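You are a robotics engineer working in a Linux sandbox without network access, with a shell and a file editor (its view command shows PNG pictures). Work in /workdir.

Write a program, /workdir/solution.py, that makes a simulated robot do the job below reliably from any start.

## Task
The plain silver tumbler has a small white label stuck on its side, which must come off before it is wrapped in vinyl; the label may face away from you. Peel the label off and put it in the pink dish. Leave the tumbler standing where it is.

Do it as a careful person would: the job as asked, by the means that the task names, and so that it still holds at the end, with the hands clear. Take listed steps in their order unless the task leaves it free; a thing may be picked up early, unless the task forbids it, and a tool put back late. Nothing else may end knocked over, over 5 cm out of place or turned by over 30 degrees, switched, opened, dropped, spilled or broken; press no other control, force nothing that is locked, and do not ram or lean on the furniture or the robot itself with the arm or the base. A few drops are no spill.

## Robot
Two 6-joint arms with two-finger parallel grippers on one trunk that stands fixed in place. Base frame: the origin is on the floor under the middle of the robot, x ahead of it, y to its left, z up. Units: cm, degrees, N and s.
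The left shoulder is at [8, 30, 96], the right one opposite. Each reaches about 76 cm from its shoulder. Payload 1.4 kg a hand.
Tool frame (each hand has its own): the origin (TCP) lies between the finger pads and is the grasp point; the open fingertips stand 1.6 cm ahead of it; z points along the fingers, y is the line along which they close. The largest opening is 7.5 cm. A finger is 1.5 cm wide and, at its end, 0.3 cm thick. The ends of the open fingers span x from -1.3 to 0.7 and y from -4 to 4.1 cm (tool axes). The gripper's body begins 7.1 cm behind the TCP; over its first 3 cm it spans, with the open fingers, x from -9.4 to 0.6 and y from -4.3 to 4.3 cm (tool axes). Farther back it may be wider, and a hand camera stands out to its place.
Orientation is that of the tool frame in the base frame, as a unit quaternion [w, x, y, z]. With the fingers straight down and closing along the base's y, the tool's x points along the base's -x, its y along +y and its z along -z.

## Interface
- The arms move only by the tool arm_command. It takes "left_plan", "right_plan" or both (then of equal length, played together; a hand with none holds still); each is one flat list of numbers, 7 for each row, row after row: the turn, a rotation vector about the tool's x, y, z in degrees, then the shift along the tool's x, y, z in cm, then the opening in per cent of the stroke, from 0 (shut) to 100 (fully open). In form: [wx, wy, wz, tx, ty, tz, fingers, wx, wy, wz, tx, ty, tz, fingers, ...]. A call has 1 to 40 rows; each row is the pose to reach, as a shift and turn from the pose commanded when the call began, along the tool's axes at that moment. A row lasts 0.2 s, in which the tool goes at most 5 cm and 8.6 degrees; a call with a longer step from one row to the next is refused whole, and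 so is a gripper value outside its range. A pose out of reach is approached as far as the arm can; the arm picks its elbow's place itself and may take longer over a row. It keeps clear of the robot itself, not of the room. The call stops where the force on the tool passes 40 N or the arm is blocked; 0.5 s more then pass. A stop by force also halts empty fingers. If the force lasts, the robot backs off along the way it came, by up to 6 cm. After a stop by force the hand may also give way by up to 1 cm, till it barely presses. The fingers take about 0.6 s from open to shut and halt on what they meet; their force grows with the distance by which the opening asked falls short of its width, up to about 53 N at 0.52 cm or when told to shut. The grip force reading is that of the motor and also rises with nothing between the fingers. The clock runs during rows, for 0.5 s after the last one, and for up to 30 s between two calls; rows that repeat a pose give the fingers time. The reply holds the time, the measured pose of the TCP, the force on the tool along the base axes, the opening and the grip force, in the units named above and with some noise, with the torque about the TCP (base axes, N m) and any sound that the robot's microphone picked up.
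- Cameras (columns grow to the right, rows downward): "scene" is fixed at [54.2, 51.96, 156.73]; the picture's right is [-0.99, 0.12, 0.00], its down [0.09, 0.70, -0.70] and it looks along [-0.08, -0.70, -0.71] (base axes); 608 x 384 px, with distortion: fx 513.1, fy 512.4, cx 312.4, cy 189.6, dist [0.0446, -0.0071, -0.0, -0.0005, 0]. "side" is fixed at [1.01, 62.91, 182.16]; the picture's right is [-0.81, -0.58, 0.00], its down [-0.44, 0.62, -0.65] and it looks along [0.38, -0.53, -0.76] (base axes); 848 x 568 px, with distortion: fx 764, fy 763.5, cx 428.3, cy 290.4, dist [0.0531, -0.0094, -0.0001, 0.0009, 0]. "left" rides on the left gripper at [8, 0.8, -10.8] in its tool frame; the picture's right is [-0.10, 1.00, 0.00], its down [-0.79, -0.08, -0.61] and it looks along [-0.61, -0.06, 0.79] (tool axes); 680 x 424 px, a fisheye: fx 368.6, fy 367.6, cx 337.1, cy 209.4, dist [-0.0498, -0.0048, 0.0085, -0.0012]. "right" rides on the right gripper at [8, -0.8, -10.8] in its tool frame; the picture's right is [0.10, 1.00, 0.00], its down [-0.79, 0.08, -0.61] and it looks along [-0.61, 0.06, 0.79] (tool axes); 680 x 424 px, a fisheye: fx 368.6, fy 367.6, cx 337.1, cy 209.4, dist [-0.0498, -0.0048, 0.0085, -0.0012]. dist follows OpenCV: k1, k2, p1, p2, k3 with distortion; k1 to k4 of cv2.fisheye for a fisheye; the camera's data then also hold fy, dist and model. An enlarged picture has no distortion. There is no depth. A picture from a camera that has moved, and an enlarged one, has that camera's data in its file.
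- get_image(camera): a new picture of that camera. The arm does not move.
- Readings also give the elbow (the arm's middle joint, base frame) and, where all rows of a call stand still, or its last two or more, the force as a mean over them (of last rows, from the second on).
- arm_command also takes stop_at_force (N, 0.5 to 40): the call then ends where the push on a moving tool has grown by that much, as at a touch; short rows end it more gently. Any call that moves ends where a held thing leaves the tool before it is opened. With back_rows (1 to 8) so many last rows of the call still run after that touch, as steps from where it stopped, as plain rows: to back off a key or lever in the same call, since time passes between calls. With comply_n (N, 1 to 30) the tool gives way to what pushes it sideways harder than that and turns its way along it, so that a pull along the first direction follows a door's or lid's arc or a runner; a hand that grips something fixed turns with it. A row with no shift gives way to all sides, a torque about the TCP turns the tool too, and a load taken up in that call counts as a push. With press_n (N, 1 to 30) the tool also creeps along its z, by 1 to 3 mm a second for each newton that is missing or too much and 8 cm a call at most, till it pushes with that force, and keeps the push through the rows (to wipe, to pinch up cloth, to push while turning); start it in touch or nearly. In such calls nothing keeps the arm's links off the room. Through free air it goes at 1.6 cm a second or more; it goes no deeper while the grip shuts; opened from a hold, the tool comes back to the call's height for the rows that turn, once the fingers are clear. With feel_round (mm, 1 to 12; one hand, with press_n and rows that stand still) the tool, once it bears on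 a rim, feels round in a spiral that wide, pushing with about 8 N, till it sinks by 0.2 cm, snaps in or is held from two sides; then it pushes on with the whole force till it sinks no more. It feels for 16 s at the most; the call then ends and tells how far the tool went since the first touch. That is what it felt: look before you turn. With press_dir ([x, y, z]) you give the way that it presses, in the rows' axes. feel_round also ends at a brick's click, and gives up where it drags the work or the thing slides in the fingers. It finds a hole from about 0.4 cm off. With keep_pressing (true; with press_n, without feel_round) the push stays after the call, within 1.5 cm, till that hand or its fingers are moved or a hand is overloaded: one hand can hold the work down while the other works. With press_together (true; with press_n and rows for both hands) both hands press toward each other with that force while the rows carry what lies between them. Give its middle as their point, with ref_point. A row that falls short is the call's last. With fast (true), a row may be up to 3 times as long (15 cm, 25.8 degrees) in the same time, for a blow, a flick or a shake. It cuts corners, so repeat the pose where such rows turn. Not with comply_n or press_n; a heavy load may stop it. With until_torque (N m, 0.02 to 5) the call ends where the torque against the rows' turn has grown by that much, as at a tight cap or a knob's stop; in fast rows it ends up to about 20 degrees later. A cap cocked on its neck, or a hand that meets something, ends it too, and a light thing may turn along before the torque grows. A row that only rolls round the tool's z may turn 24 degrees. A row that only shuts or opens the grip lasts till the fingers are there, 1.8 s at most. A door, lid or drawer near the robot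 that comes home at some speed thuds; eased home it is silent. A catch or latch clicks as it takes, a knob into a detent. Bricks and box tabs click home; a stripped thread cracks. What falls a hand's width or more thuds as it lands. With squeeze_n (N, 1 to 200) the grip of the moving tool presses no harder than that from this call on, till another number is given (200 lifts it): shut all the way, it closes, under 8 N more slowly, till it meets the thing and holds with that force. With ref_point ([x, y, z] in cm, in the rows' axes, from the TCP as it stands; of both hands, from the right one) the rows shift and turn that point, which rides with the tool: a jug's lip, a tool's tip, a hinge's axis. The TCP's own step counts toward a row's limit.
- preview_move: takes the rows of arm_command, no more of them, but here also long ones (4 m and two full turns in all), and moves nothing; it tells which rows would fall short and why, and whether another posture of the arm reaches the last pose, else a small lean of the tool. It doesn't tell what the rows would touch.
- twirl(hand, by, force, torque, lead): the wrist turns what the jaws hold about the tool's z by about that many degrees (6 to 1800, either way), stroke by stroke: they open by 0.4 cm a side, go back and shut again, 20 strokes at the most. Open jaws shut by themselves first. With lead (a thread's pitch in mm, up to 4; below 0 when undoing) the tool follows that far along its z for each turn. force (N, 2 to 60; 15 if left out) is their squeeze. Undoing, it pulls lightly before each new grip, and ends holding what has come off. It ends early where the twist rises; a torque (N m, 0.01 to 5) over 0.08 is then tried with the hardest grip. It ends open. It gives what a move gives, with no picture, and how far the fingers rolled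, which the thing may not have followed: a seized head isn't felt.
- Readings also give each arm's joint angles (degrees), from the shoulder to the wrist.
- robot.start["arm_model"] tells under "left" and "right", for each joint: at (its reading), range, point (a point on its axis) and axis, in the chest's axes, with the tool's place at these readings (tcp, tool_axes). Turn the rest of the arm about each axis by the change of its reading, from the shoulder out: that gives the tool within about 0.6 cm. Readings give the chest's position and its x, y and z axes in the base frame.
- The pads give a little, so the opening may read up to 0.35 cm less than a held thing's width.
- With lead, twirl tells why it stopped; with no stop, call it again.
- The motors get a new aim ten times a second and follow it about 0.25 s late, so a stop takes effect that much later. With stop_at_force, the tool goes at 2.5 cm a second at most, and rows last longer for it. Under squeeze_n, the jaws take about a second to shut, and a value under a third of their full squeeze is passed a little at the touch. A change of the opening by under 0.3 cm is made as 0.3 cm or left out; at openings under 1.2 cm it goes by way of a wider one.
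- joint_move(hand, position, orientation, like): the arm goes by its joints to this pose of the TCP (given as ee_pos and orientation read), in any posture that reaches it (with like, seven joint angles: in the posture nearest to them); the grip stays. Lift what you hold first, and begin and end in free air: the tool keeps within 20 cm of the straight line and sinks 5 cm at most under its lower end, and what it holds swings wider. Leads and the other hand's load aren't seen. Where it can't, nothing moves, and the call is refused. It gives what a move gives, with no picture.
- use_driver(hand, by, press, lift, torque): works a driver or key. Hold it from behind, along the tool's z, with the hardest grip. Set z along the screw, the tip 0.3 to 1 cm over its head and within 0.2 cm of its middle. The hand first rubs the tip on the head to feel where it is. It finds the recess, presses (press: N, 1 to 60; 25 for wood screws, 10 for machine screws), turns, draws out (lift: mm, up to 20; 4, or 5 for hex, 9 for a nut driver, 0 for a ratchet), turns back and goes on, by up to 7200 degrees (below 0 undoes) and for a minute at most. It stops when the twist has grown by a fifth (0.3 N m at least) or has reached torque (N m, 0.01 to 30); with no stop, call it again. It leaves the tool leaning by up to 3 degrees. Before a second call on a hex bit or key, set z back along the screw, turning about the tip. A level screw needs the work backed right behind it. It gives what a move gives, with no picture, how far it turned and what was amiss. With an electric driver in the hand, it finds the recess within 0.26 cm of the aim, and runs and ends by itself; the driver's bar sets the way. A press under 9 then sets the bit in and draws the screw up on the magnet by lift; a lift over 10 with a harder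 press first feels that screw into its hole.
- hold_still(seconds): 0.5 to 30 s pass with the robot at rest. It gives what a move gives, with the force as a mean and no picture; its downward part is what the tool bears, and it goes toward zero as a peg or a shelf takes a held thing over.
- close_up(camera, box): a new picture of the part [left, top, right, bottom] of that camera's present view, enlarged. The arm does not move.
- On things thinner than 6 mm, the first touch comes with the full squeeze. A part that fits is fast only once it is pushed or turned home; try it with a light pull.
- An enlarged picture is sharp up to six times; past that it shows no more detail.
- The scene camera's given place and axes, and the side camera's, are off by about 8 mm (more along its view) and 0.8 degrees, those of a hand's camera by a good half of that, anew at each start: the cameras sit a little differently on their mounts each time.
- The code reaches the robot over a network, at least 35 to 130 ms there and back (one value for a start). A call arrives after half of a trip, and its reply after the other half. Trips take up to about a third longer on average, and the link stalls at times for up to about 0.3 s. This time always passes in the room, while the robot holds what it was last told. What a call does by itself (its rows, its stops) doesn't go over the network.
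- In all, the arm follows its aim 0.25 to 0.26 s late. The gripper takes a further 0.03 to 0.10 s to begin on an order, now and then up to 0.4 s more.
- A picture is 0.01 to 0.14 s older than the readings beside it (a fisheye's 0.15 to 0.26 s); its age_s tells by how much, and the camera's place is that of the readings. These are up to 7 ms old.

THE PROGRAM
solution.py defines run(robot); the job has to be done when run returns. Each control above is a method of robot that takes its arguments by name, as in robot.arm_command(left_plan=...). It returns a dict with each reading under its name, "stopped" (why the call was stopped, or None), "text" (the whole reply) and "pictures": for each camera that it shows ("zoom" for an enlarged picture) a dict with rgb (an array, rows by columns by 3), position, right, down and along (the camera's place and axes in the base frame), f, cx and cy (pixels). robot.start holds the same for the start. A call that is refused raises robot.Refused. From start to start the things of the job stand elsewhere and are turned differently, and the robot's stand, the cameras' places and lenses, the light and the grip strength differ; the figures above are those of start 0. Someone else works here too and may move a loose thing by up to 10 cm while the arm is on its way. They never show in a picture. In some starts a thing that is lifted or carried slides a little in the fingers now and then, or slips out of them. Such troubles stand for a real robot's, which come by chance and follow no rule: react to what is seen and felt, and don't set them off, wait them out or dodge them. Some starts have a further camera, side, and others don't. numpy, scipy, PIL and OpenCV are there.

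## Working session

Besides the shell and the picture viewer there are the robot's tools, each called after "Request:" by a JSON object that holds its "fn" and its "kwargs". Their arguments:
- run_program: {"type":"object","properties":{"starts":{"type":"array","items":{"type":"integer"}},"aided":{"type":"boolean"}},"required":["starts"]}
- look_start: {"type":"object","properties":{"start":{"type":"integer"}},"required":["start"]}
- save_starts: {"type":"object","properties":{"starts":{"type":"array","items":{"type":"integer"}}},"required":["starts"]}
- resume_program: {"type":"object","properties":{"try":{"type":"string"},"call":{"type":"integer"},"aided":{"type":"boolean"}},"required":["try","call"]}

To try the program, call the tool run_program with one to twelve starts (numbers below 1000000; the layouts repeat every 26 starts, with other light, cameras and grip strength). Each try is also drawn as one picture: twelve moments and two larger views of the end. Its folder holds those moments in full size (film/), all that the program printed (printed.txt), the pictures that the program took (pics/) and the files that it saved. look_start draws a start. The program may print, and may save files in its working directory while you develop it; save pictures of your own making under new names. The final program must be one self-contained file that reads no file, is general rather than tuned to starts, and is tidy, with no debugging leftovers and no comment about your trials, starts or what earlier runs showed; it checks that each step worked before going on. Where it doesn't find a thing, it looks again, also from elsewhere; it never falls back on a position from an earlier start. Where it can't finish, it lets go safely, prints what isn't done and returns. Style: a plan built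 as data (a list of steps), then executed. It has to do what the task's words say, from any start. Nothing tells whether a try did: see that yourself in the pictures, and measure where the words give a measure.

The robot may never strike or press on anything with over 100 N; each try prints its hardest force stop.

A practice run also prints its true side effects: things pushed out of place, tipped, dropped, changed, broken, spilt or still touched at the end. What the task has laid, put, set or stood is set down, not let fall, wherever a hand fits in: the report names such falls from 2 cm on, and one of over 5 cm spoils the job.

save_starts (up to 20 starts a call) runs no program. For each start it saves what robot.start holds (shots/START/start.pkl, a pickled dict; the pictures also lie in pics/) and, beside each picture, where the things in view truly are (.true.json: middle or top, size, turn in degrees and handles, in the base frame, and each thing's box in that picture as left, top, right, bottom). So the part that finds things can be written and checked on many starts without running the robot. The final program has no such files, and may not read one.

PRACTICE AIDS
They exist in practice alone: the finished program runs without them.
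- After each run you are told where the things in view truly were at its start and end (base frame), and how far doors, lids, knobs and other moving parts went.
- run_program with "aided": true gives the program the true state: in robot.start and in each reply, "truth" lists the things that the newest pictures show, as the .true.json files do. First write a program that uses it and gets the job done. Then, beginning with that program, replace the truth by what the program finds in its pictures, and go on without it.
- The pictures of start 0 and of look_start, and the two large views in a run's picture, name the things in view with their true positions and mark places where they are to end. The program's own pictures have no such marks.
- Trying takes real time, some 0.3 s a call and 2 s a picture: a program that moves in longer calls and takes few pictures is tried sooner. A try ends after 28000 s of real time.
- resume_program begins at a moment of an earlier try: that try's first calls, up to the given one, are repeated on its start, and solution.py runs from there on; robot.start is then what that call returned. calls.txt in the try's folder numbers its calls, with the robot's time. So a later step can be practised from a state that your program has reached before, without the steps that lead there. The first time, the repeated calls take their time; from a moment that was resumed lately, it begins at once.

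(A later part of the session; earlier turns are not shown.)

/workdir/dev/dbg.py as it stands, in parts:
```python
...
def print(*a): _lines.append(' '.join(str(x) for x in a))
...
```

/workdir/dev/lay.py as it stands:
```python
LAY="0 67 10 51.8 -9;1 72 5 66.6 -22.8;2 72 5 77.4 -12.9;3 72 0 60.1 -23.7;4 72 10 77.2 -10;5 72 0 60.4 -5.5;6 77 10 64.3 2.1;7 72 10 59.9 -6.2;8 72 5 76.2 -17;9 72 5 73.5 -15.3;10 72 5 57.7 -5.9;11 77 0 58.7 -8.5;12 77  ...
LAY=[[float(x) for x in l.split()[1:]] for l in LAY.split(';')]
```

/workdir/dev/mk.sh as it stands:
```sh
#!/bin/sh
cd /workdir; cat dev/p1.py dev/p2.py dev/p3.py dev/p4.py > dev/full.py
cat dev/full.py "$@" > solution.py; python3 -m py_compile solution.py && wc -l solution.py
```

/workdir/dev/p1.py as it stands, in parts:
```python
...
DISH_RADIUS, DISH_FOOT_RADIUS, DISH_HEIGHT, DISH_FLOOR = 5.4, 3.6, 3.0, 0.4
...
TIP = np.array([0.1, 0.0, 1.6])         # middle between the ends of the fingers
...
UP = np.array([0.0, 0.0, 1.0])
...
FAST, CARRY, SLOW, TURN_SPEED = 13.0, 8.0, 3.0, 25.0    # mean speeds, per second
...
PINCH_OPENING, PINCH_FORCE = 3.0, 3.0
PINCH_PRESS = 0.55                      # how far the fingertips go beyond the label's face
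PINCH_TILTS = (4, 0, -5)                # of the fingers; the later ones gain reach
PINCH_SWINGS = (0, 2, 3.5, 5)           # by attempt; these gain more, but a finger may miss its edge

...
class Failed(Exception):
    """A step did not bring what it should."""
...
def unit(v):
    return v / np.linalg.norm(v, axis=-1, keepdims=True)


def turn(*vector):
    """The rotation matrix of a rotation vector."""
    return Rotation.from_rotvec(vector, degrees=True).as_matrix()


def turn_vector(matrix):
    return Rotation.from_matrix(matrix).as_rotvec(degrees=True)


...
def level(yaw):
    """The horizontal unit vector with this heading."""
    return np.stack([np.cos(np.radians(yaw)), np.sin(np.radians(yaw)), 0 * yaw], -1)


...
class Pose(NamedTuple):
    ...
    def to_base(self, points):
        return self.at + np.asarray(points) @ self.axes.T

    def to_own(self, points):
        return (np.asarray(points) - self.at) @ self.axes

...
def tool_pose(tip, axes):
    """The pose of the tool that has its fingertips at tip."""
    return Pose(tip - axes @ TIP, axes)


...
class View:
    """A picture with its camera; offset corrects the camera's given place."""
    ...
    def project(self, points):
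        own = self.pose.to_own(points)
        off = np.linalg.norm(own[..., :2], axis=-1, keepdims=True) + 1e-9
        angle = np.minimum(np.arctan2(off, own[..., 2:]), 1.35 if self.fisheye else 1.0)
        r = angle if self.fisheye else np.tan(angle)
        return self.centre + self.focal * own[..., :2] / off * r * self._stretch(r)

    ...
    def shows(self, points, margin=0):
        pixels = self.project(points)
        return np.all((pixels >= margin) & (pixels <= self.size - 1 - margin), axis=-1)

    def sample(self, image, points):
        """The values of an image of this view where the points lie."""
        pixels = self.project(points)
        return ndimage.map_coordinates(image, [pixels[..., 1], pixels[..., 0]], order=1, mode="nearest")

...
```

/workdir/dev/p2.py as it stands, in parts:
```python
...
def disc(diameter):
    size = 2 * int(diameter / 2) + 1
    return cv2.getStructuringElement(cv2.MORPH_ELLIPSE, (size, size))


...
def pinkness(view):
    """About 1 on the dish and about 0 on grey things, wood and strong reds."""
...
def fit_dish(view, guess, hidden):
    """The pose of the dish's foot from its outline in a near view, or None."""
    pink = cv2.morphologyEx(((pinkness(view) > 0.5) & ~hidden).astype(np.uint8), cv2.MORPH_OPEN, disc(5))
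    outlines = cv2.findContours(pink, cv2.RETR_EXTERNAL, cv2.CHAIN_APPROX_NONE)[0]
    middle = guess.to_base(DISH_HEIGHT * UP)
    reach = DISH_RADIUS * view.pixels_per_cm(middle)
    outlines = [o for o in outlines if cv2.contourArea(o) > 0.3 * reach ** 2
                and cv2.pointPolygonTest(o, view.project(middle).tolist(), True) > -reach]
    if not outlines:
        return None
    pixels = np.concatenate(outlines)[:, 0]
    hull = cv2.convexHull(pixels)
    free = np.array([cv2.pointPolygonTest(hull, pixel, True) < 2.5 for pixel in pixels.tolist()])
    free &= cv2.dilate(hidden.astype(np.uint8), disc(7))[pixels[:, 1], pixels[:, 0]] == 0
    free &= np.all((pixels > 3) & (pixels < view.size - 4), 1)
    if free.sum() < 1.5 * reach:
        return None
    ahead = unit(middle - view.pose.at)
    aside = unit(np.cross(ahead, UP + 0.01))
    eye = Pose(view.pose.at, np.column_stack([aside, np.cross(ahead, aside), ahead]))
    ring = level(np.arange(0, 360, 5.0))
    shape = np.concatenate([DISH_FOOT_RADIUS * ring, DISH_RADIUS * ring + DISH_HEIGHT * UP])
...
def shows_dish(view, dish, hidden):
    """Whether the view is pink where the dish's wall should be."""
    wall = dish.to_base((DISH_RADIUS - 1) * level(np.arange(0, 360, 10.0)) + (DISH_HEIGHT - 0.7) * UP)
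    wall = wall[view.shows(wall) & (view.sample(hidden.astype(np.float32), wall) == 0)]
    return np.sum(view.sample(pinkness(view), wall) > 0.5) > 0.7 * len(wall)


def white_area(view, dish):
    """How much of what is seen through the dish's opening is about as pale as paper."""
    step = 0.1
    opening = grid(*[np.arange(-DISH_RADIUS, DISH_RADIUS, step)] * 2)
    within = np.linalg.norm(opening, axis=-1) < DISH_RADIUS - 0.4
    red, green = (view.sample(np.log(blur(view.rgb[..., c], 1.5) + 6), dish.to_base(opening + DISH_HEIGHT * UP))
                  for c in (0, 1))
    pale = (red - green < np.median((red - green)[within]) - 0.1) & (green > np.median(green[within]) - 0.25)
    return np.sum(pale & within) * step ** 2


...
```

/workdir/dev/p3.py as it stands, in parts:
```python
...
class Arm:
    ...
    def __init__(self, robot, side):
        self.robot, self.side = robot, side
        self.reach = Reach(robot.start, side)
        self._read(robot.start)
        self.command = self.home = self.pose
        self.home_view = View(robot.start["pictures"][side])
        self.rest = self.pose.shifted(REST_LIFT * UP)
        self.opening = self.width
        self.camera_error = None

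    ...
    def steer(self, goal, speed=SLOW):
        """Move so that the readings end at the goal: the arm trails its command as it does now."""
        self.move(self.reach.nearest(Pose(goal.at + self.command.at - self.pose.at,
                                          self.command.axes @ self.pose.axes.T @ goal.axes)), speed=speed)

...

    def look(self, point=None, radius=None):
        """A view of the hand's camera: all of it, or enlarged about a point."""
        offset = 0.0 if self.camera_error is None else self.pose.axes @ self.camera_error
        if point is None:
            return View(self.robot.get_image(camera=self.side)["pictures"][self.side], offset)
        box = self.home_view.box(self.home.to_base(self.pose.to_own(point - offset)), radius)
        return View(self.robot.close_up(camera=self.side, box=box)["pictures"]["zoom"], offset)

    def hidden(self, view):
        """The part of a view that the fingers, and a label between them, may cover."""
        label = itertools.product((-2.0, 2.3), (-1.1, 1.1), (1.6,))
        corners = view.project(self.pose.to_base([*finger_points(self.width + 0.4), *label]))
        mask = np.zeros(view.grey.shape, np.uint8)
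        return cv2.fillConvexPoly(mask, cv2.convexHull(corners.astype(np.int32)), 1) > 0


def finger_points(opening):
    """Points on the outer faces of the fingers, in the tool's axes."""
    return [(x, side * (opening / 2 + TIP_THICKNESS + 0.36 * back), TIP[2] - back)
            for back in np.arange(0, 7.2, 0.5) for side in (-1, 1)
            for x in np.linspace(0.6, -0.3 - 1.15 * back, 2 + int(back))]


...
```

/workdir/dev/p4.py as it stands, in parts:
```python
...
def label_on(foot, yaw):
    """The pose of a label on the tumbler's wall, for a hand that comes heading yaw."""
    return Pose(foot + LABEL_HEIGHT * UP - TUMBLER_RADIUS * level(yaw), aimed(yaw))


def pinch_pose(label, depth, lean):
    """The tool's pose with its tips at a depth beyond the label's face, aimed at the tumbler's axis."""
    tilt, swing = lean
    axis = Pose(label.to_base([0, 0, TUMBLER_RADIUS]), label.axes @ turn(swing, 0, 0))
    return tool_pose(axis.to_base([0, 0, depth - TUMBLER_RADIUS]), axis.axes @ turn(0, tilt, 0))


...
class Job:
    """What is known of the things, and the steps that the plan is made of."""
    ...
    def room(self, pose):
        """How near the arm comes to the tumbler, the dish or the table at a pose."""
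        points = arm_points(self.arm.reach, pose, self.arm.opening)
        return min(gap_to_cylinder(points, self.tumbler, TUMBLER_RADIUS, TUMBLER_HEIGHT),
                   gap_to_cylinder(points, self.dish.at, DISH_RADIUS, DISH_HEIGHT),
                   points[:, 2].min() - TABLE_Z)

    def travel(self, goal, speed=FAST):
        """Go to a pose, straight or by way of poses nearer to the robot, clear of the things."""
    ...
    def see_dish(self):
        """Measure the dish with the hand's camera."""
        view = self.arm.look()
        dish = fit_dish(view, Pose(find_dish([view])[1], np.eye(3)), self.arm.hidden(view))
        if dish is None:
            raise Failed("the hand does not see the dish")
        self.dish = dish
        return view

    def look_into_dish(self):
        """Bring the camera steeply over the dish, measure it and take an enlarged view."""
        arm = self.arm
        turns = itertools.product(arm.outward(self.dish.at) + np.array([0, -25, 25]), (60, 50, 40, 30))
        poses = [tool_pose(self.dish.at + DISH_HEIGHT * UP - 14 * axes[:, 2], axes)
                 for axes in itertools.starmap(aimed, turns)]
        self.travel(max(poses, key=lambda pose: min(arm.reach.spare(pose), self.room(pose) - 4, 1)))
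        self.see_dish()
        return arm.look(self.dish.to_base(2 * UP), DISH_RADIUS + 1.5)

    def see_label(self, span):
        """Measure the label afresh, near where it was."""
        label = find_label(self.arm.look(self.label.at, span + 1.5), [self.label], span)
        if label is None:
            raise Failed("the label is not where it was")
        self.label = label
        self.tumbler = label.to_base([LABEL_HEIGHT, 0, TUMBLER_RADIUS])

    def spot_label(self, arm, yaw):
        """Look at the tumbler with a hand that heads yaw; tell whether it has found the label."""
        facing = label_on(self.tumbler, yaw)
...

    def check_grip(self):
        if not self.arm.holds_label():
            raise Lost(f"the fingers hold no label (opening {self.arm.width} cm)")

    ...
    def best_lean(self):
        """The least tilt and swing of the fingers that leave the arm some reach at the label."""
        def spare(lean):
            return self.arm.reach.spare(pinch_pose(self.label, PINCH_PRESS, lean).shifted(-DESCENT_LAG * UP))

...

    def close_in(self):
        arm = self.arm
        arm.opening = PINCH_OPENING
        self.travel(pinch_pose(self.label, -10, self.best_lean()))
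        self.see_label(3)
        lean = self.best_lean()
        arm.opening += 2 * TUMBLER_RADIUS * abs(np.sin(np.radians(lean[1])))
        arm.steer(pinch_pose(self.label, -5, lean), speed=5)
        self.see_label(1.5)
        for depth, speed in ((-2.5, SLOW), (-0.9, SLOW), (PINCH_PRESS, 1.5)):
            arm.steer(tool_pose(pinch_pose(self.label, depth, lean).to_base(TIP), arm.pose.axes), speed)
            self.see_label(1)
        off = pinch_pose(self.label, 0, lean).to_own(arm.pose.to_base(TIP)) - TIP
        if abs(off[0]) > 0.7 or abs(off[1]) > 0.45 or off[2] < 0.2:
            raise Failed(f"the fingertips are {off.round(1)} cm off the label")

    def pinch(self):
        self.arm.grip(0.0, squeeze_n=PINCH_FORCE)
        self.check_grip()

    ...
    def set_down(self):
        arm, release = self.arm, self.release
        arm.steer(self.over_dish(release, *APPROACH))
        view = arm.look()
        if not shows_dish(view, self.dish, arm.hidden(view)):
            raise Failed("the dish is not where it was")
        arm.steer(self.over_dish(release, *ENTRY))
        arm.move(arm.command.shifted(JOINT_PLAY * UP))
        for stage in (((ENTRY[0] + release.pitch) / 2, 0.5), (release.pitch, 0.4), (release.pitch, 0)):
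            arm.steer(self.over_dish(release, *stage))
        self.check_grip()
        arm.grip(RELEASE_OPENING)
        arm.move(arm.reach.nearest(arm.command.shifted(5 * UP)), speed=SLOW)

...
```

View /workdir/pics/m.png

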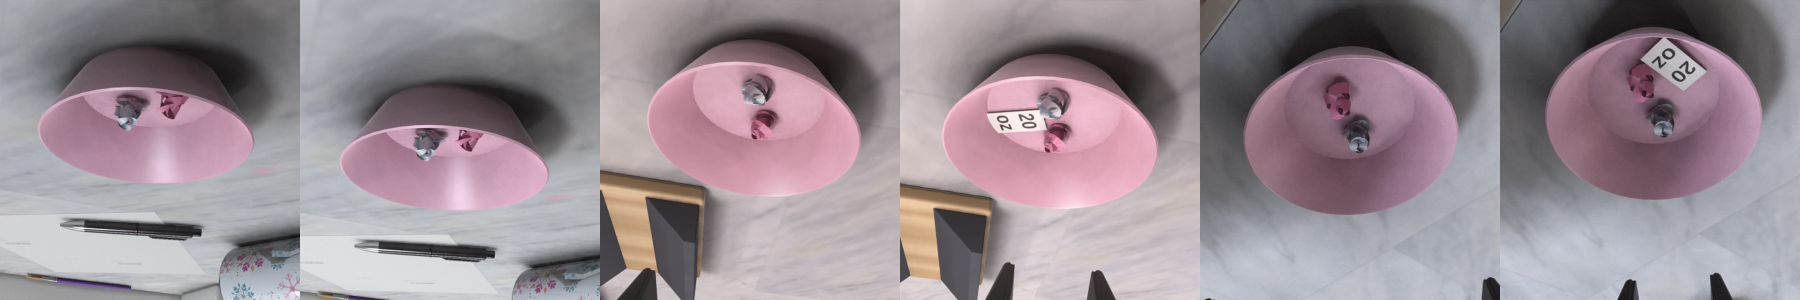

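```bash
cd /workdir && python3 - <<'E'
p=open('dev/p3.py').read()
a=p.index('    def look(self, point=None');b=p.index('def finger_points')
p=p[:a]+'''    def look(self, point=None, radius=None):
        """A view of the hand's camera: all of it, or enlarged about a point."""
        offset = 0.0 if self.camera_error is None else self.pose.axes @ self.camera_error
        if point is None:
            return View(self.robot.get_image(camera=self.side)["pictures"][self.side], offset)
        box = self.lens.box(self.pose.to_own(point - offset), radius)
        return View(self.robot.close_up(camera=self.side, box=box)["pictures"]["zoom"], offset)

    def hidden(self):
        """The part of the camera's picture that the fingers, and a label between them, may cover."""
        label = itertools.product((-2.0, 2.3), (-1.1, 1.1), (TIP[2],))
        points = np.array([*finger_points(self.width + 0.4), *label])
        corners = self.lens.project(points if self.camera_error is None else points - self.camera_error)
        mask = np.zeros(self.lens.grey.shape, np.uint8)
        return cv2.fillConvexPoly(mask, cv2.convexHull(corners.astype(np.int32)), 1)


'''+p[b:]
p=p.replace('''        self.home_view = View(robot.start["pictures"][side])
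''','''        self.lens = View(robot.start["pictures"][side])     # the camera, in the tool's axes
        self.lens.pose = Pose(self.pose.to_own(self.lens.pose.at), self.pose.axes.T @ self.lens.pose.axes)
''')
open('dev/p3.py','w').write(p)

p=open('dev/p2.py').read()
p=p.replace("((pinkness(view) > 0.5) & ~hidden)","((pinkness(view) > 0.5) & (hidden == 0))").replace("cv2.dilate(hidden.astype(np.uint8), disc(7))","cv2.dilate(hidden, disc(7))").replace("view.sample(hidden.astype(np.float32), wall)","view.sample(hidden, wall)")
p=p.replace("[within]) - 0.1) &","[within]) - 0.18) &")
open('dev/p2.py','w').write(p)

p=open('dev/p4.py').read()
p=p.replace("self.arm.hidden(view)","self.arm.hidden()")
p=p.replace("""        view = arm.look()
        if not shows_dish(view, self.dish, arm.hidden(view)):""","""        if not shows_dish(arm.look(), self.dish, arm.hidden()):""")
a=p.index('    def look_into_dish');b=p.index('    def see_label')
p=p[:a]+'''    def look_into_dish(self):
        """Bring the camera steeply over the dish, measure it and take an enlarged view."""
        arm, hidden = self.arm, self.arm.hidden()
        around = self.dish.at + (DISH_RADIUS + 2) * level(np.arange(0, 360, 15.0)) + DISH_HEIGHT * UP

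        def merit(pose):
            seen = arm.lens.shows(pose.to_own(around)) & (arm.lens.sample(hidden, pose.to_own(around)) == 0)
            steep = unit(pose.to_base(arm.lens.pose.at) - self.dish.at)[2]
            return min(arm.reach.spare(pose), self.room(pose) - 5, 1) + seen.mean() + 3 * min(steep, 0.87)

        outward = arm.outward(self.dish.at)
        turns = itertools.product(outward + np.array([0, -20, 20]), (60, 45, 30), (0, -90, 90))
        poses = [tool_pose(self.dish.at + up * UP - back * level(outward) - aside * axes[:, 0], axes)
                 for axes in itertools.starmap(aimed, turns)
                 for up, back, aside in itertools.product((16, 20), (0, 4, 8, 12), (0, -4))]
        self.travel(max(poses, key=merit))
        self.see_dish()
        return arm.look(self.dish.to_base(2 * UP), DISH_RADIUS + 1.5)

'''+p[b:]
a=p.index('    def close_in');b=p.index('    def pinch(self)')
p=p[:a]+'''    def close_in(self):
        arm = self.arm
        arm.opening = PINCH_OPENING
        self.travel(pinch_pose(self.label, -10, self.best_lean()))
        self.see_label(3)
        lean = self.best_lean()
        arm.steer(pinch_pose(self.label, -5.5, lean), speed=5)
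        self.see_label(1.5)
        for depth in PINCH_DEPTHS:
            _, swing = self.misfit(lean)
            axes = arm.pose.axes @ turn(swing if depth < -1 else 0, 0, 0)
            arm.steer(tool_pose(pinch_pose(self.label, depth, lean).to_base(TIP), axes), SLOW if depth < 0 else 1.5)
            self.see_label(1)
        off, swing = self.misfit(lean)
        if abs(off[0]) > 0.7 or abs(off[1]) > 0.3 or off[2] < 0.2 or abs(swing) > 2:
            raise Failed(f"the fingertips are {off.round(1)} cm and {swing:.1f} degrees off the label")

'''+p[b:]
p=p.replace('''    def check_grip(self):''','''    def misfit(self, lean):
        """How far the fingertips stand from the label's middle, and how far they have yet to swing."""
        wanted, pose = pinch_pose(self.label, 0, lean), self.arm.pose
        return wanted.to_own(pose.to_base(TIP)) - TIP, turn_vector(pose.axes.T @ wanted.axes)[0]

    def check_grip(self):''')
open('dev/p4.py','w').write(p)
p=open('dev/p1.py').read()
p=p.replace("PINCH_TILTS =","PINCH_DEPTHS = (-3.8, -2.3, -0.9, PINCH_PRESS)\nPINCH_TILTS =")
p=p.replace("PINCH_SWINGS = (0, 2, 3.5, 5) ","PINCH_SWINGS = (0, 0, 1.5, 3, 4)")
open('dev/p1.py','w').write(p)
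E
dev/mk.sh dev/dbg.py; cat > dev/t16.py <<'E'
exec(open('/workdir/dev/ld.py').read());exec(open('dev/lay.py').read())
class R: pass
class Stop(Exception): pass
for i in range(26):
    r=R();r.start=pickle.load(open(f'shots/{i}/start.pkl','rb'));L=LAY[i]
    j=Job(r);j.tumbler=np.r_[L[:2],80.];j.dish=Pose(np.r_[L[2:],80.],np.eye(3));j.label=label_on(j.tumbler,0.)
    j.arm=a=max(j.arms,key=j.merit);a.command=a.rest;got=[]
    def mv(*g,speed=0): got.extend(g);raise Stop
    a.move=mv;t0=time.time()
    try: j.look_into_dish()
    except Stop: pass
    p=got[-1];c=p.to_base(a.lens.pose.at)-j.dish.at
    print(i,a.side,len(got),'elev %.0f dist %.0f'%(np.degrees(np.arcsin(unit(c)[2])),np.linalg.norm(c)),'pitch %.0f xz %.1f'%(np.degrees(np.arcsin(-p.axes[2,2])),p.axes[2,1]),'px',a.lens.project(p.to_own(j.dish.at+3*UP)).round(),'spare %.1f room %.1f'%(a.reach.spare(p),j.room(p)),'%.1fs'%(time.time()-t0))
E
python3 dev/t16.py
```

```text
1097 solution.py
0 left 1 elev 69 dist 31 pitch 45 xz 0.7 px [179. 107.] spare 5.7 room 14.1 0.3s
1 right 1 elev 69 dist 31 pitch 45 xz -0.7 px [497. 107.] spare 4.9 room 14.1 0.3s
2 right 1 elev 58 dist 31 pitch 30 xz -0.9 px [503. 109.] spare 3.2 room 10.9 0.3s
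3 right 1 elev 69 dist 31 pitch 45 xz -0.7 px [498. 107.] spare 10.5 room 14.1 0.3s
4 right 1 elev 60 dist 31 pitch 30 xz -0.9 px [510.  94.] spare 3.2 room 13.5 0.3s
5 left 1 elev 69 dist 31 pitch 45 xz 0.7 px [179. 107.] spare 1.4 room 7.8 0.3s
6 left 1 elev 69 dist 31 pitch 45 xz 0.7 px [177. 106.] spare 1.7 room 9.8 0.3s
7 left 1 elev 69 dist 31 pitch 45 xz 0.7 px [179. 108.] spare 1.5 room 12.6 0.3s
8 right 1 elev 64 dist 30 pitch 30 xz -0.9 px [545. 136.] spare 1.3 room 11.8 0.3s
9 right 1 elev 64 dist 30 pitch 30 xz -0.9 px [543. 134.] spare 3.5 room 11.8 0.3s
10 left 1 elev 69 dist 31 pitch 45 xz 0.7 px [177. 108.] spare 3.2 room 13.3 0.3s
11 left 1 elev 69 dist 31 pitch 45 xz 0.7 px [177. 106.] spare 1.1 room 14.1 0.3s
12 right 1 elev 69 dist 31 pitch 45 xz -0.7 px [495. 106.] spare 9.5 room 14.1 0.3s
13 right 1 elev 69 dist 31 pitch 45 xz -0.7 px [496. 109.] spare 2.1 room 14.1 0.3s
14 right 1 elev 60 dist 31 pitch 30 xz -0.9 px [512.  95.] spare 1.5 room 12.7 0.3s
15 right 1 elev 69 dist 31 pitch 45 xz -0.7 px [496. 106.] spare 3.0 room 12.5 0.3s
16 right 1 elev 69 dist 31 pitch 45 xz -0.7 px [495. 107.] spare 3.4 room 9.2 0.3s
17 left 1 elev 69 dist 31 pitch 45 xz 0.7 px [179. 106.] spare 1.7 room 10.5 0.3s
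18 right 1 elev 64 dist 30 pitch 30 xz -0.9 px [546. 133.] spare 3.9 room 9.7 0.3s
19 right 1 elev 69 dist 31 pitch 45 xz -0.7 px [496. 108.] spare 8.2 room 13.6 0.3s
20 right 1 elev 64 dist 30 pitch 30 xz -0.9 px [547. 134.] spare 6.6 room 9.7 0.3s
21 right 1 elev 69 dist 31 pitch 45 xz -0.7 px [494. 106.] spare 6.2 room 14.1 0.3s
22 right 1 elev 69 dist 31 pitch 45 xz -0.7 px [498. 107.] spare 6.7 room 10.7 0.3s
23 right 1 elev 64 dist 30 pitch 30 xz -0.9 px [546. 132.] spare 6.8 room 13.5 0.3s
24 left 3 elev 69 dist 31 pitch 45 xz 0.7 px [177. 109.] spare 1.0 room 7.4 0.3s
25 left 1 elev 69 dist 31 pitch 45 xz 0.7 px [177. 106.] spare 4.2 room 14.1 0.3s
```

```bash
cd /workdir && cat dev/p1.py dev/p2.py
```

```text
"""Peel the label off the silver tumbler and lay it in the pink dish.

The label is flat and the wall is round, so its long edges stand a little proud.
One hand sets its fingertips on the wall on either side of it, pinches it lightly
by those edges, draws it off and sets it down in the dish. The fixed cameras give
rough places; everything near a thing is steered by the hand's own camera.

Units: cm, degrees, N.
"""
import itertools
from collections import Counter
from typing import Callable, NamedTuple

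import cv2
import numpy as np
from scipy import ndimage
from scipy.optimize import least_squares
from scipy.spatial.transform import Rotation

# ------------------------------------------------------------------ the things

TABLE_Z = 80.0
TUMBLER_RADIUS, TUMBLER_HEIGHT = 3.7, 20.5
DISH_RADIUS, DISH_FOOT_RADIUS, DISH_HEIGHT, DISH_FLOOR = 5.4, 3.6, 3.0, 0.4
SCRAP_HEIGHT = 1.4
LABEL_WIDTH, LABEL_LENGTH = 1.6, 3.0
LABEL_HEIGHT = 15.0                     # of its middle above the table; only a first guess

# The label's print in cells of 0.5 mm, as tenths of ink, by the first row of each line.
PRINT_CELLS_PER_CM = 20
PRINT_LINES = {9: """
.......12221........1221........
......58999961....16999971......
.....6999999981...799999981.....
....29993138994..4997226995.....
....5995...4995..7992..1998.....
....1221...4996.1998....7991....
...........7994.1997....6992....
..........6998..2997....6993....
........169992..2997....6993....
.......179982...2997....6993....
......189971....1997....6992....
.....189961......998....7991....
.....7996........7991..1998.....
....49982111111..4996115995.....
....79999999998...799999981.....
....89999999998...17999972......
....22222222222.....2442........
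""", 37: """
........12321......111.1111.....
......279999951...5999999992....
.....3999879997...5999999992....
....19993..17994...11115997.....
....4997....3998......29981.....
....6995....19991....18993......
....7994.....9991....7994.......
....6994....19991...5996........
....5995....1999...49971........
....29981...5996..29981.........
.....79973259992..8997444443....
.....1799999993..19999999997....
.......3688751...16777777775....
"""}

# -------------------------------------------------------- the hand (tool axes)

STROKE = 7.5
TIP = np.array([0.1, 0.0, 1.6])         # middle between the ends of the fingers
TIP_CORNER = np.array([0.5, 0.0, 1.6])  # the same for the corners that the camera sees
TIP_THICKNESS = 0.3
UP = np.array([0.0, 0.0, 1.0])

# ------------------------------------------------------------------ the motions

ROWS_PER_CALL, ROW_SECONDS = 40, 0.2
FAST, CARRY, SLOW, TURN_SPEED = 13.0, 8.0, 3.0, 25.0    # mean speeds, per second
LEAST_SPARE = 0.25                      # of reach; a straight arm does not follow its command
DESCENT_LAG = 0.8                       # how far the command lies below a sinking hand
JOINT_PLAY = 1.7                        # how far a command turns upward before the hand follows
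REST_LIFT = 12.0                        # of a resting hand above where it starts
DETOURS = ((0, 0), (0, 4), (6, 0), (6, 6), (12, 4), (18, 8))    # toward the robot, up
VANTAGES = (0, 15, -15, 45, -45, 75, -75)                       # round the tumbler

PINCH_OPENING, PINCH_FORCE = 3.0, 3.0
PINCH_PRESS = 0.55                      # how far the fingertips go beyond the label's face
PINCH_DEPTHS = (-3.8, -2.3, -0.9, PINCH_PRESS)
PINCH_TILTS = (4, 0, -5)                # of the fingers; the later ones gain reach
PINCH_SWINGS = (0, 0, 1.5, 3, 4)          # by attempt; these gain more, but a finger may miss its edge

# The pinch is shallow, so the fingers stay level until the label is low over the dish.
# A stage is their pitch, and how far they are above and behind their lowest pose at that pitch.
HOVER, APPROACH, ENTRY = (-3.0, 5.5, 3.0), (3.0, 2.2, 1.0), (7.0, 0.0, 0.0)
RELEASE_OPENING = 2.2
LOW_ENOUGH, HIGHEST_RELEASE = 2.4, 5.4  # of the fingertips above the dish's foot


class Failed(Exception):
    """A step did not bring what it should."""


class Lost(Failed):
    """The label is not in the fingers."""


# -------------------------------------------------------------------- geometry

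def unit(v):
    return v / np.linalg.norm(v, axis=-1, keepdims=True)


def turn(*vector):
    """The rotation matrix of a rotation vector."""
    return Rotation.from_rotvec(vector, degrees=True).as_matrix()


def turn_vector(matrix):
    return Rotation.from_matrix(matrix).as_rotvec(degrees=True)


def heading(v):
    return np.degrees(np.arctan2(v[1], v[0]))


def level(yaw):
    """The horizontal unit vector with this heading."""
    return np.stack([np.cos(np.radians(yaw)), np.sin(np.radians(yaw)), 0 * yaw], -1)


def aimed(yaw, pitch=0.0, roll=0.0):
    """Tool axes with the fingers heading yaw and pitched down; unrolled, the camera is below."""
    return turn(0, 0, yaw) @ turn(0, 90 + pitch, 0) @ turn(0, 0, roll)


class Pose(NamedTuple):
    at: np.ndarray
    axes: np.ndarray

    def to_base(self, points):
        return self.at + np.asarray(points) @ self.axes.T

    def to_own(self, points):
        return (np.asarray(points) - self.at) @ self.axes

    def shifted(self, by):
        return Pose(self.at + by, self.axes)


def tool_pose(tip, axes):
    """The pose of the tool that has its fingertips at tip."""
    return Pose(tip - axes @ TIP, axes)


def grid(xs, ys):
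    """Points of the plane z = 0; x grows along the rows and y along the columns."""
    x, y = np.meshgrid(xs, ys, indexing="ij")
    return np.stack([x, y, np.zeros_like(x)], -1)


class View:
    """A picture with its camera; offset corrects the camera's given place."""

    def __init__(self, picture, offset=0.0):
        self.rgb = np.asarray(picture["rgb"], np.float32)
        self.grey = self.rgb.mean(2)
        axes = np.column_stack([picture["right"], picture["down"], picture["along"]])
        self.pose = Pose(np.asarray(picture["position"]) + offset, axes)
        self.focal = np.array([picture["f"], picture.get("fy", picture["f"])])
        self.centre = np.array([picture["cx"], picture["cy"]])
        self.size = np.array(self.grey.shape[::-1])
        self.fisheye = picture.get("model") == "fisheye"
        self.dist = list(picture.get("dist", [0, 0]))[:4 if self.fisheye else 2]

    def _stretch(self, r):
        return 1 + sum(k * r ** (2 * i + 2) for i, k in enumerate(self.dist))

    def project(self, points):
        own = self.pose.to_own(points)
        off = np.linalg.norm(own[..., :2], axis=-1, keepdims=True) + 1e-9
        angle = np.minimum(np.arctan2(off, own[..., 2:]), 1.35 if self.fisheye else 1.0)
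        r = angle if self.fisheye else np.tan(angle)
        return self.centre + self.focal * own[..., :2] / off * r * self._stretch(r)

    def rays(self, pixels):
        flat = (np.asarray(pixels) - self.centre) / self.focal
        seen = r = np.linalg.norm(flat, axis=-1, keepdims=True) + 1e-9
        for _ in range(6):
            r = seen / self._stretch(r)
        angle = r if self.fisheye else np.arctan(r)
        return np.concatenate([flat / seen * np.sin(angle), np.cos(angle)], -1) @ self.pose.axes.T

    def shows(self, points, margin=0):
        pixels = self.project(points)
        return np.all((pixels >= margin) & (pixels <= self.size - 1 - margin), axis=-1)

    def sample(self, image, points):
        """The values of an image of this view where the points lie."""
        pixels = self.project(points)
        return ndimage.map_coordinates(image, [pixels[..., 1], pixels[..., 0]], order=1, mode="nearest")

    def pixels_per_cm(self, point):
        return self.focal[0] / np.linalg.norm(point - self.pose.at)

    def box(self, point, radius):
        """The square of the picture that shows a ball."""
        half = min(radius * self.pixels_per_cm(point), self.size.min() / 2 - 1)
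        u, v = np.clip(self.project(point), half, self.size - 1 - half)
        return [int(u - half), int(v - half), int(u + half), int(v + half)]


# ---------------------------------------------------------------------- vision

def blur(image, sigma):
    return cv2.GaussianBlur(image, (0, 0), sigma)


def disc(diameter):
    size = 2 * int(diameter / 2) + 1
    return cv2.getStructuringElement(cv2.MORPH_ELLIPSE, (size, size))


def best_place(places, scores):
    return places[np.unravel_index(np.argmax(scores), scores.shape)]


def table_places(step):
    """The part of the table top that the arms may reach."""
    return grid(np.arange(42, 92, step), np.arange(-45, 45, step)) + TABLE_Z * UP


def tumbler_scores(view, feet):
    """How well the outline of a plain, open, upright tumbler fits the view at each place."""
    light = blur(np.log(view.grey + 8), 0.9)
    slopes = [cv2.Sobel(light, cv2.CV_32F, *order) / 8 for order in ((1, 0), (0, 1))]
    chroma = np.log(blur(view.rgb, 1.0) + 8)
    chroma -= chroma.mean(2, keepdims=True)
    colourful = np.linalg.norm(chroma - np.median(chroma, axis=(0, 1)), axis=2)

    def edge(points, tangent):
        along = unit(view.project(points + 0.1 * tangent) - view.project(points))
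        du, dv = (view.sample(slope, points) for slope in slopes)
        across = np.abs(du * along[..., 1] - dv * along[..., 0])
        lengthwise = np.abs(du * along[..., 0] + dv * along[..., 1])
        return np.clip((across - 1.5 * lengthwise) / 0.04, 0, 1) * view.shows(points)

    top = feet + TUMBLER_HEIGHT * UP
    toward = unit((view.pose.at - feet) * [1, 1, 0])
    aside = np.cross(UP, toward)
    angles, heights = np.arange(0, 360, 18.0), np.linspace(2, TUMBLER_HEIGHT - 2, 8)
    rim = np.mean([edge(top + (TUMBLER_RADIUS - 0.3) * level(a), level(a + 90)) for a in angles], 0)
    flanks = [np.mean([edge(feet + side * TUMBLER_RADIUS * aside + h * UP, UP) for h in heights], 0)
              for side in (-1, 1)]
    wall = [feet + TUMBLER_RADIUS * toward + h * UP for h in heights]
    outside = np.median([view.sample(light, p) for p in wall[4:]], 0)
    inside = np.mean([view.sample(light, top + 1.8 * level(a)) for a in angles[::4]], 0)
    tint = np.mean([view.sample(colourful, p) for p in wall], 0)
    return (rim + 0.5 * sum(flanks) + np.clip(outside - inside, -0.5, 0.5) * view.shows(top)
            - np.clip(4 * (tint - 0.12), 0, 1))


def find_tumbler(views):
    """The likeliest place of the tumbler's foot."""
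    feet = table_places(0.4)
    maps = [blur(ndimage.maximum_filter(tumbler_scores(view, feet), 9), 2.0) for view in views]
    return best_place(feet, np.mean(maps, 0))


def pinkness(view):
    """About 1 on the dish and about 0 on grey things, wood and strong reds."""
    red, green, blue = np.log(blur(view.rgb, 0.8) + 6).transpose(2, 0, 1)
    warm, cool = red - green, blue - green
    greyish = (view.grey > np.percentile(view.grey, 50)) & (warm - cool < 0.25) & (warm < 0.25)
    if greyish.any():
        warm, cool = warm - np.median(warm[greyish]), cool - np.median(cool[greyish])
    return np.clip(np.minimum(warm / 0.2, (warm + 2 * cool) / 0.35), 0, 1) * (warm < 0.85)


def find_dish(views):
    """The score and the rough place of the dish's foot, from whole views of the table."""
    step = 0.5
    feet = table_places(step)
    offsets = np.linalg.norm(grid(*[np.arange(-9, 9.1, step)] * 2), axis=-1)
    inner, outer = offsets < DISH_RADIUS, (offsets > DISH_RADIUS + 1) & (offsets < 9)
    kernel = (inner / inner.sum() - 1.5 * outer / outer.sum()).astype(np.float32)
    middle = feet + (DISH_HEIGHT - 0.5) * UP
    maps = [cv2.filter2D(view.sample(pinkness(view), middle) * view.shows(middle), -1, kernel)
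            for view in views]
    weights = [np.clip(scores.max(), 0.01, 1) ** 4 for scores in maps]
    foot = best_place(feet, np.average(maps, 0, weights))
    near = np.linalg.norm(feet - foot, axis=-1) < 3
    return max(scores[near].max() for scores in maps), foot


def fit_dish(view, guess, hidden):
    """The pose of the dish's foot from its outline in a near view, or None."""
    pink = cv2.morphologyEx(((pinkness(view) > 0.5) & (hidden == 0)).astype(np.uint8), cv2.MORPH_OPEN, disc(5))
    outlines = cv2.findContours(pink, cv2.RETR_EXTERNAL, cv2.CHAIN_APPROX_NONE)[0]
    middle = guess.to_base(DISH_HEIGHT * UP)
    reach = DISH_RADIUS * view.pixels_per_cm(middle)
    outlines = [o for o in outlines if cv2.contourArea(o) > 0.3 * reach ** 2
                and cv2.pointPolygonTest(o, view.project(middle).tolist(), True) > -reach]
    if not outlines:
        return None
    pixels = np.concatenate(outlines)[:, 0]
    hull = cv2.convexHull(pixels)
    free = np.array([cv2.pointPolygonTest(hull, pixel, True) < 2.5 for pixel in pixels.tolist()])
    free &= cv2.dilate(hidden, disc(7))[pixels[:, 1], pixels[:, 0]] == 0
    free &= np.all((pixels > 3) & (pixels < view.size - 4), 1)
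    if free.sum() < 1.5 * reach:
        return None
    ahead = unit(middle - view.pose.at)
    aside = unit(np.cross(ahead, UP + 0.01))
    eye = Pose(view.pose.at, np.column_stack([aside, np.cross(ahead, aside), ahead]))
    ring = level(np.arange(0, 360, 5.0))
    shape = np.concatenate([DISH_FOOT_RADIUS * ring, DISH_RADIUS * ring + DISH_HEIGHT * UP])

    def flat(points):
        own = eye.to_own(points)
        return own[:, :2] / own[:, 2:] * np.linalg.norm(middle - eye.at)

    seen = flat(eye.at + view.rays(pixels[free][::2]))

    def posed(x):
        return Pose(guess.at + x[:3], turn(x[3], x[4], 0) @ guess.axes)

    def misses(x):
        corners = flat(posed(x).to_base(shape))
        corners = corners[cv2.convexHull(corners.astype(np.float32), returnPoints=False)[:, 0]]
        normals = unit((np.roll(corners, -1, 0) - corners) @ [[0, -1], [1, 0]])
        return np.r_[np.max(seen @ normals.T - np.sum(corners * normals, 1), 1), x[:3] / 30, x[3:] / 15]

    x = np.zeros(5)
    for tolerance in (2.0, 0.4, 0.08):
        x = least_squares(misses, x, loss="cauchy", f_scale=tolerance, x_scale=[1, 1, 1, 4, 4]).x
    fitting = np.abs(misses(x)[:-5]) < 0.2
    if 2 * fitting.sum() < 1.5 * reach or fitting.mean() < 0.8 or abs(x[2]) > 5:
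        return None
    return posed(x)


def shows_dish(view, dish, hidden):
    """Whether the view is pink where the dish's wall should be."""
    wall = dish.to_base((DISH_RADIUS - 1) * level(np.arange(0, 360, 10.0)) + (DISH_HEIGHT - 0.7) * UP)
    wall = wall[view.shows(wall) & (view.sample(hidden, wall) == 0)]
    return np.sum(view.sample(pinkness(view), wall) > 0.5) > 0.7 * len(wall)


def white_area(view, dish):
    """How much of what is seen through the dish's opening is about as pale as paper."""
    step = 0.1
    opening = grid(*[np.arange(-DISH_RADIUS, DISH_RADIUS, step)] * 2)
    within = np.linalg.norm(opening, axis=-1) < DISH_RADIUS - 0.4
    red, green = (view.sample(np.log(blur(view.rgb[..., c], 1.5) + 6), dish.to_base(opening + DISH_HEIGHT * UP))
                  for c in (0, 1))
    pale = (red - green < np.median((red - green)[within]) - 0.18) & (green > np.median(green[within]) - 0.25)
    return np.sum(pale & within) * step ** 2


def find_scraps(view, dish):
    """Points of the dish's floor (in its own axes) that something other than the dish covers."""
    floor = grid(*[np.arange(-DISH_FOOT_RADIUS, DISH_FOOT_RADIUS, 0.1)] * 2) + DISH_FLOOR * UP
    points = dish.to_base(floor + 0.4 * SCRAP_HEIGHT * UP)
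    colour = np.stack([view.sample(np.log(view.rgb[..., c] + 6), points) for c in range(3)], -1)
    within = np.linalg.norm(floor[..., :2], axis=-1) < DISH_FOOT_RADIUS - 0.5
    colour -= np.median(colour[within], 0)
    odd = np.linalg.norm(colour - 0.7 * colour.mean(-1, keepdims=True), axis=-1) > 0.15
    odd = cv2.morphologyEx((odd & within).astype(np.uint8), cv2.MORPH_CLOSE, disc(5))
    odd = cv2.morphologyEx(odd, cv2.MORPH_OPEN, disc(3))
    return floor[::2, ::2][odd[::2, ::2] > 0]


def print_image():
    """The label's ink, upright. In the label's axes x runs down it and z into the wall."""
    image = np.zeros((round(LABEL_LENGTH * PRINT_CELLS_PER_CM), round(LABEL_WIDTH * PRINT_CELLS_PER_CM)),
                     np.float32)
    for first, art in PRINT_LINES.items():
        for row, cells in enumerate(art.split(), first):
            image[row] = [int(cell) / 9 for cell in cells.replace(".", "0")]
    return image


PRINT = print_image()


def label_cells(rows, columns, cells_per_cm):
    """The middles of a patch of cells about the label's middle, in the order of its picture."""
    return grid((np.arange(rows) - (rows - 1) / 2) / cells_per_cm,
                ((columns - 1) / 2 - np.arange(columns)) / cells_per_cm)


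def ink_of(view, near):
    """How much darker than its ground each thin stroke is."""
    scale = view.pixels_per_cm(near)
    grey = blur(view.grey.astype(np.float64), max(0.5, 0.02 * scale))
    return 1 - grey / (cv2.morphologyEx(grey, cv2.MORPH_CLOSE, disc(0.28 * scale + 2)) + 1)


def search_label(view, ink, guesses, span):
    """The pose, in the plane of one of the guesses, where the print matches best."""
    cells_per_cm = 12
    size = int(2 * span * cells_per_cm)
    cells = label_cells(size + int(LABEL_LENGTH * cells_per_cm), size + int(LABEL_WIDTH * cells_per_cm),
                        cells_per_cm)
    model = blur(cv2.resize(PRINT, (19, 36), interpolation=cv2.INTER_AREA), 0.8)
    best = (-1.0, None)
    for guess in guesses:
        points = guess.to_base(cells)
        patch = blur(view.sample(ink, points) * view.shows(points), 0.8).astype(np.float32)
        patch[::7, ::5] += 0.1          # keeps blank ground from matching by chance
        _, score, _, (column, row) = cv2.minMaxLoc(cv2.matchTemplate(patch, model, cv2.TM_CCOEFF_NORMED))
        if score > best[0]:
            best = (score, Pose(points[row:row + 36, column:column + 19].mean((0, 1)), guess.axes))
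    return best[1]


def refine_label(view, ink, guess):
    """The label's pose near a guess, and how well its print matches there (1 at best)."""
    cells = label_cells(*PRINT.shape, PRINT_CELLS_PER_CM)

    def standard(image, sigma):
        image = blur(image.astype(np.float64), sigma)[3:-3, 1:-1].ravel()
        return (image - image.mean()) / (np.linalg.norm(image - image.mean()) + 1e-6)

    def posed(x):
        return Pose(guess.to_base(x[:3]), guess.axes @ turn(*x[3:]))

    def misses(x, sigma):
        seen = view.sample(ink, posed(x).to_base(cells))
        return np.r_[standard(seen, sigma) - standard(PRINT, sigma), x[3:] / 500]

    x = np.zeros(6)
    for sigma in (2.5, 0.8):
        x = least_squares(misses, x, args=(sigma,), x_scale=[0.1, 0.1, 0.5, 3, 3, 3], max_nfev=25).x
    return 1 - np.sum(misses(x, 0.8)[:-3] ** 2) / 2, posed(x)


def find_label(view, guesses, span):
    """The label's pose within span of one of the guesses, or None."""
    ink = ink_of(view, guesses[0].at)
    guesses = [Pose(view.pose.at + depth * (guess.at - view.pose.at), guess.axes)
               for depth in (0.85, 1.0, 1.15) for guess in guesses]
    match, pose = refine_label(view, ink, search_label(view, ink, guesses, span))
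    return pose if match > 0.8 else None


def camera_error(view, tool, opening):
    """How far the hand's camera sits from its given place (tool axes), by the open fingertips."""
    step = 0.02
    corner = tool.to_base(TIP_CORNER)
    across = tool.axes[:, 1]
    ahead = unit(np.cross(across, corner - view.pose.at))
    ahead *= np.sign(ahead @ tool.axes[:, 2])
    plane = Pose(corner, np.column_stack([-ahead, across, np.cross(across, ahead)]))
    tips = []
    for side in (-1, 1):
        cells = grid(np.arange(-1.3, 1.8, step), side * opening / 2 + np.arange(-1.3, 1.3, step))
        patch = blur(view.sample(view.grey, plane.to_base(cells)), 1.0)
        finger, ground = np.percentile(patch[-20:], 10), np.median(patch[:30])
        blobs, _ = ndimage.label(patch < (finger + ground) / 2)
        blob = blobs == np.bincount(blobs[-1][blobs[-1] > 0], minlength=1).argmax()
        if ground < 1.6 * finger or blob[0].any():
            return None
        end = cells[blob][cells[blob][:, 0] < cells[blob][:, 0].min() + 0.12]
        tips.append(end.mean(0) - [0.07, 0, 0])
    scale = (tips[1][1] - tips[0][1]) / (opening + TIP_THICKNESS)
    sight = (plane.to_base(np.mean(tips, 0)) - view.pose.at) / scale
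    error = tool.axes.T @ (corner - sight - view.pose.at)
    return error if np.linalg.norm(error) < 1.6 and abs(tips[0][0] - tips[1][0]) < 0.25 else None
```

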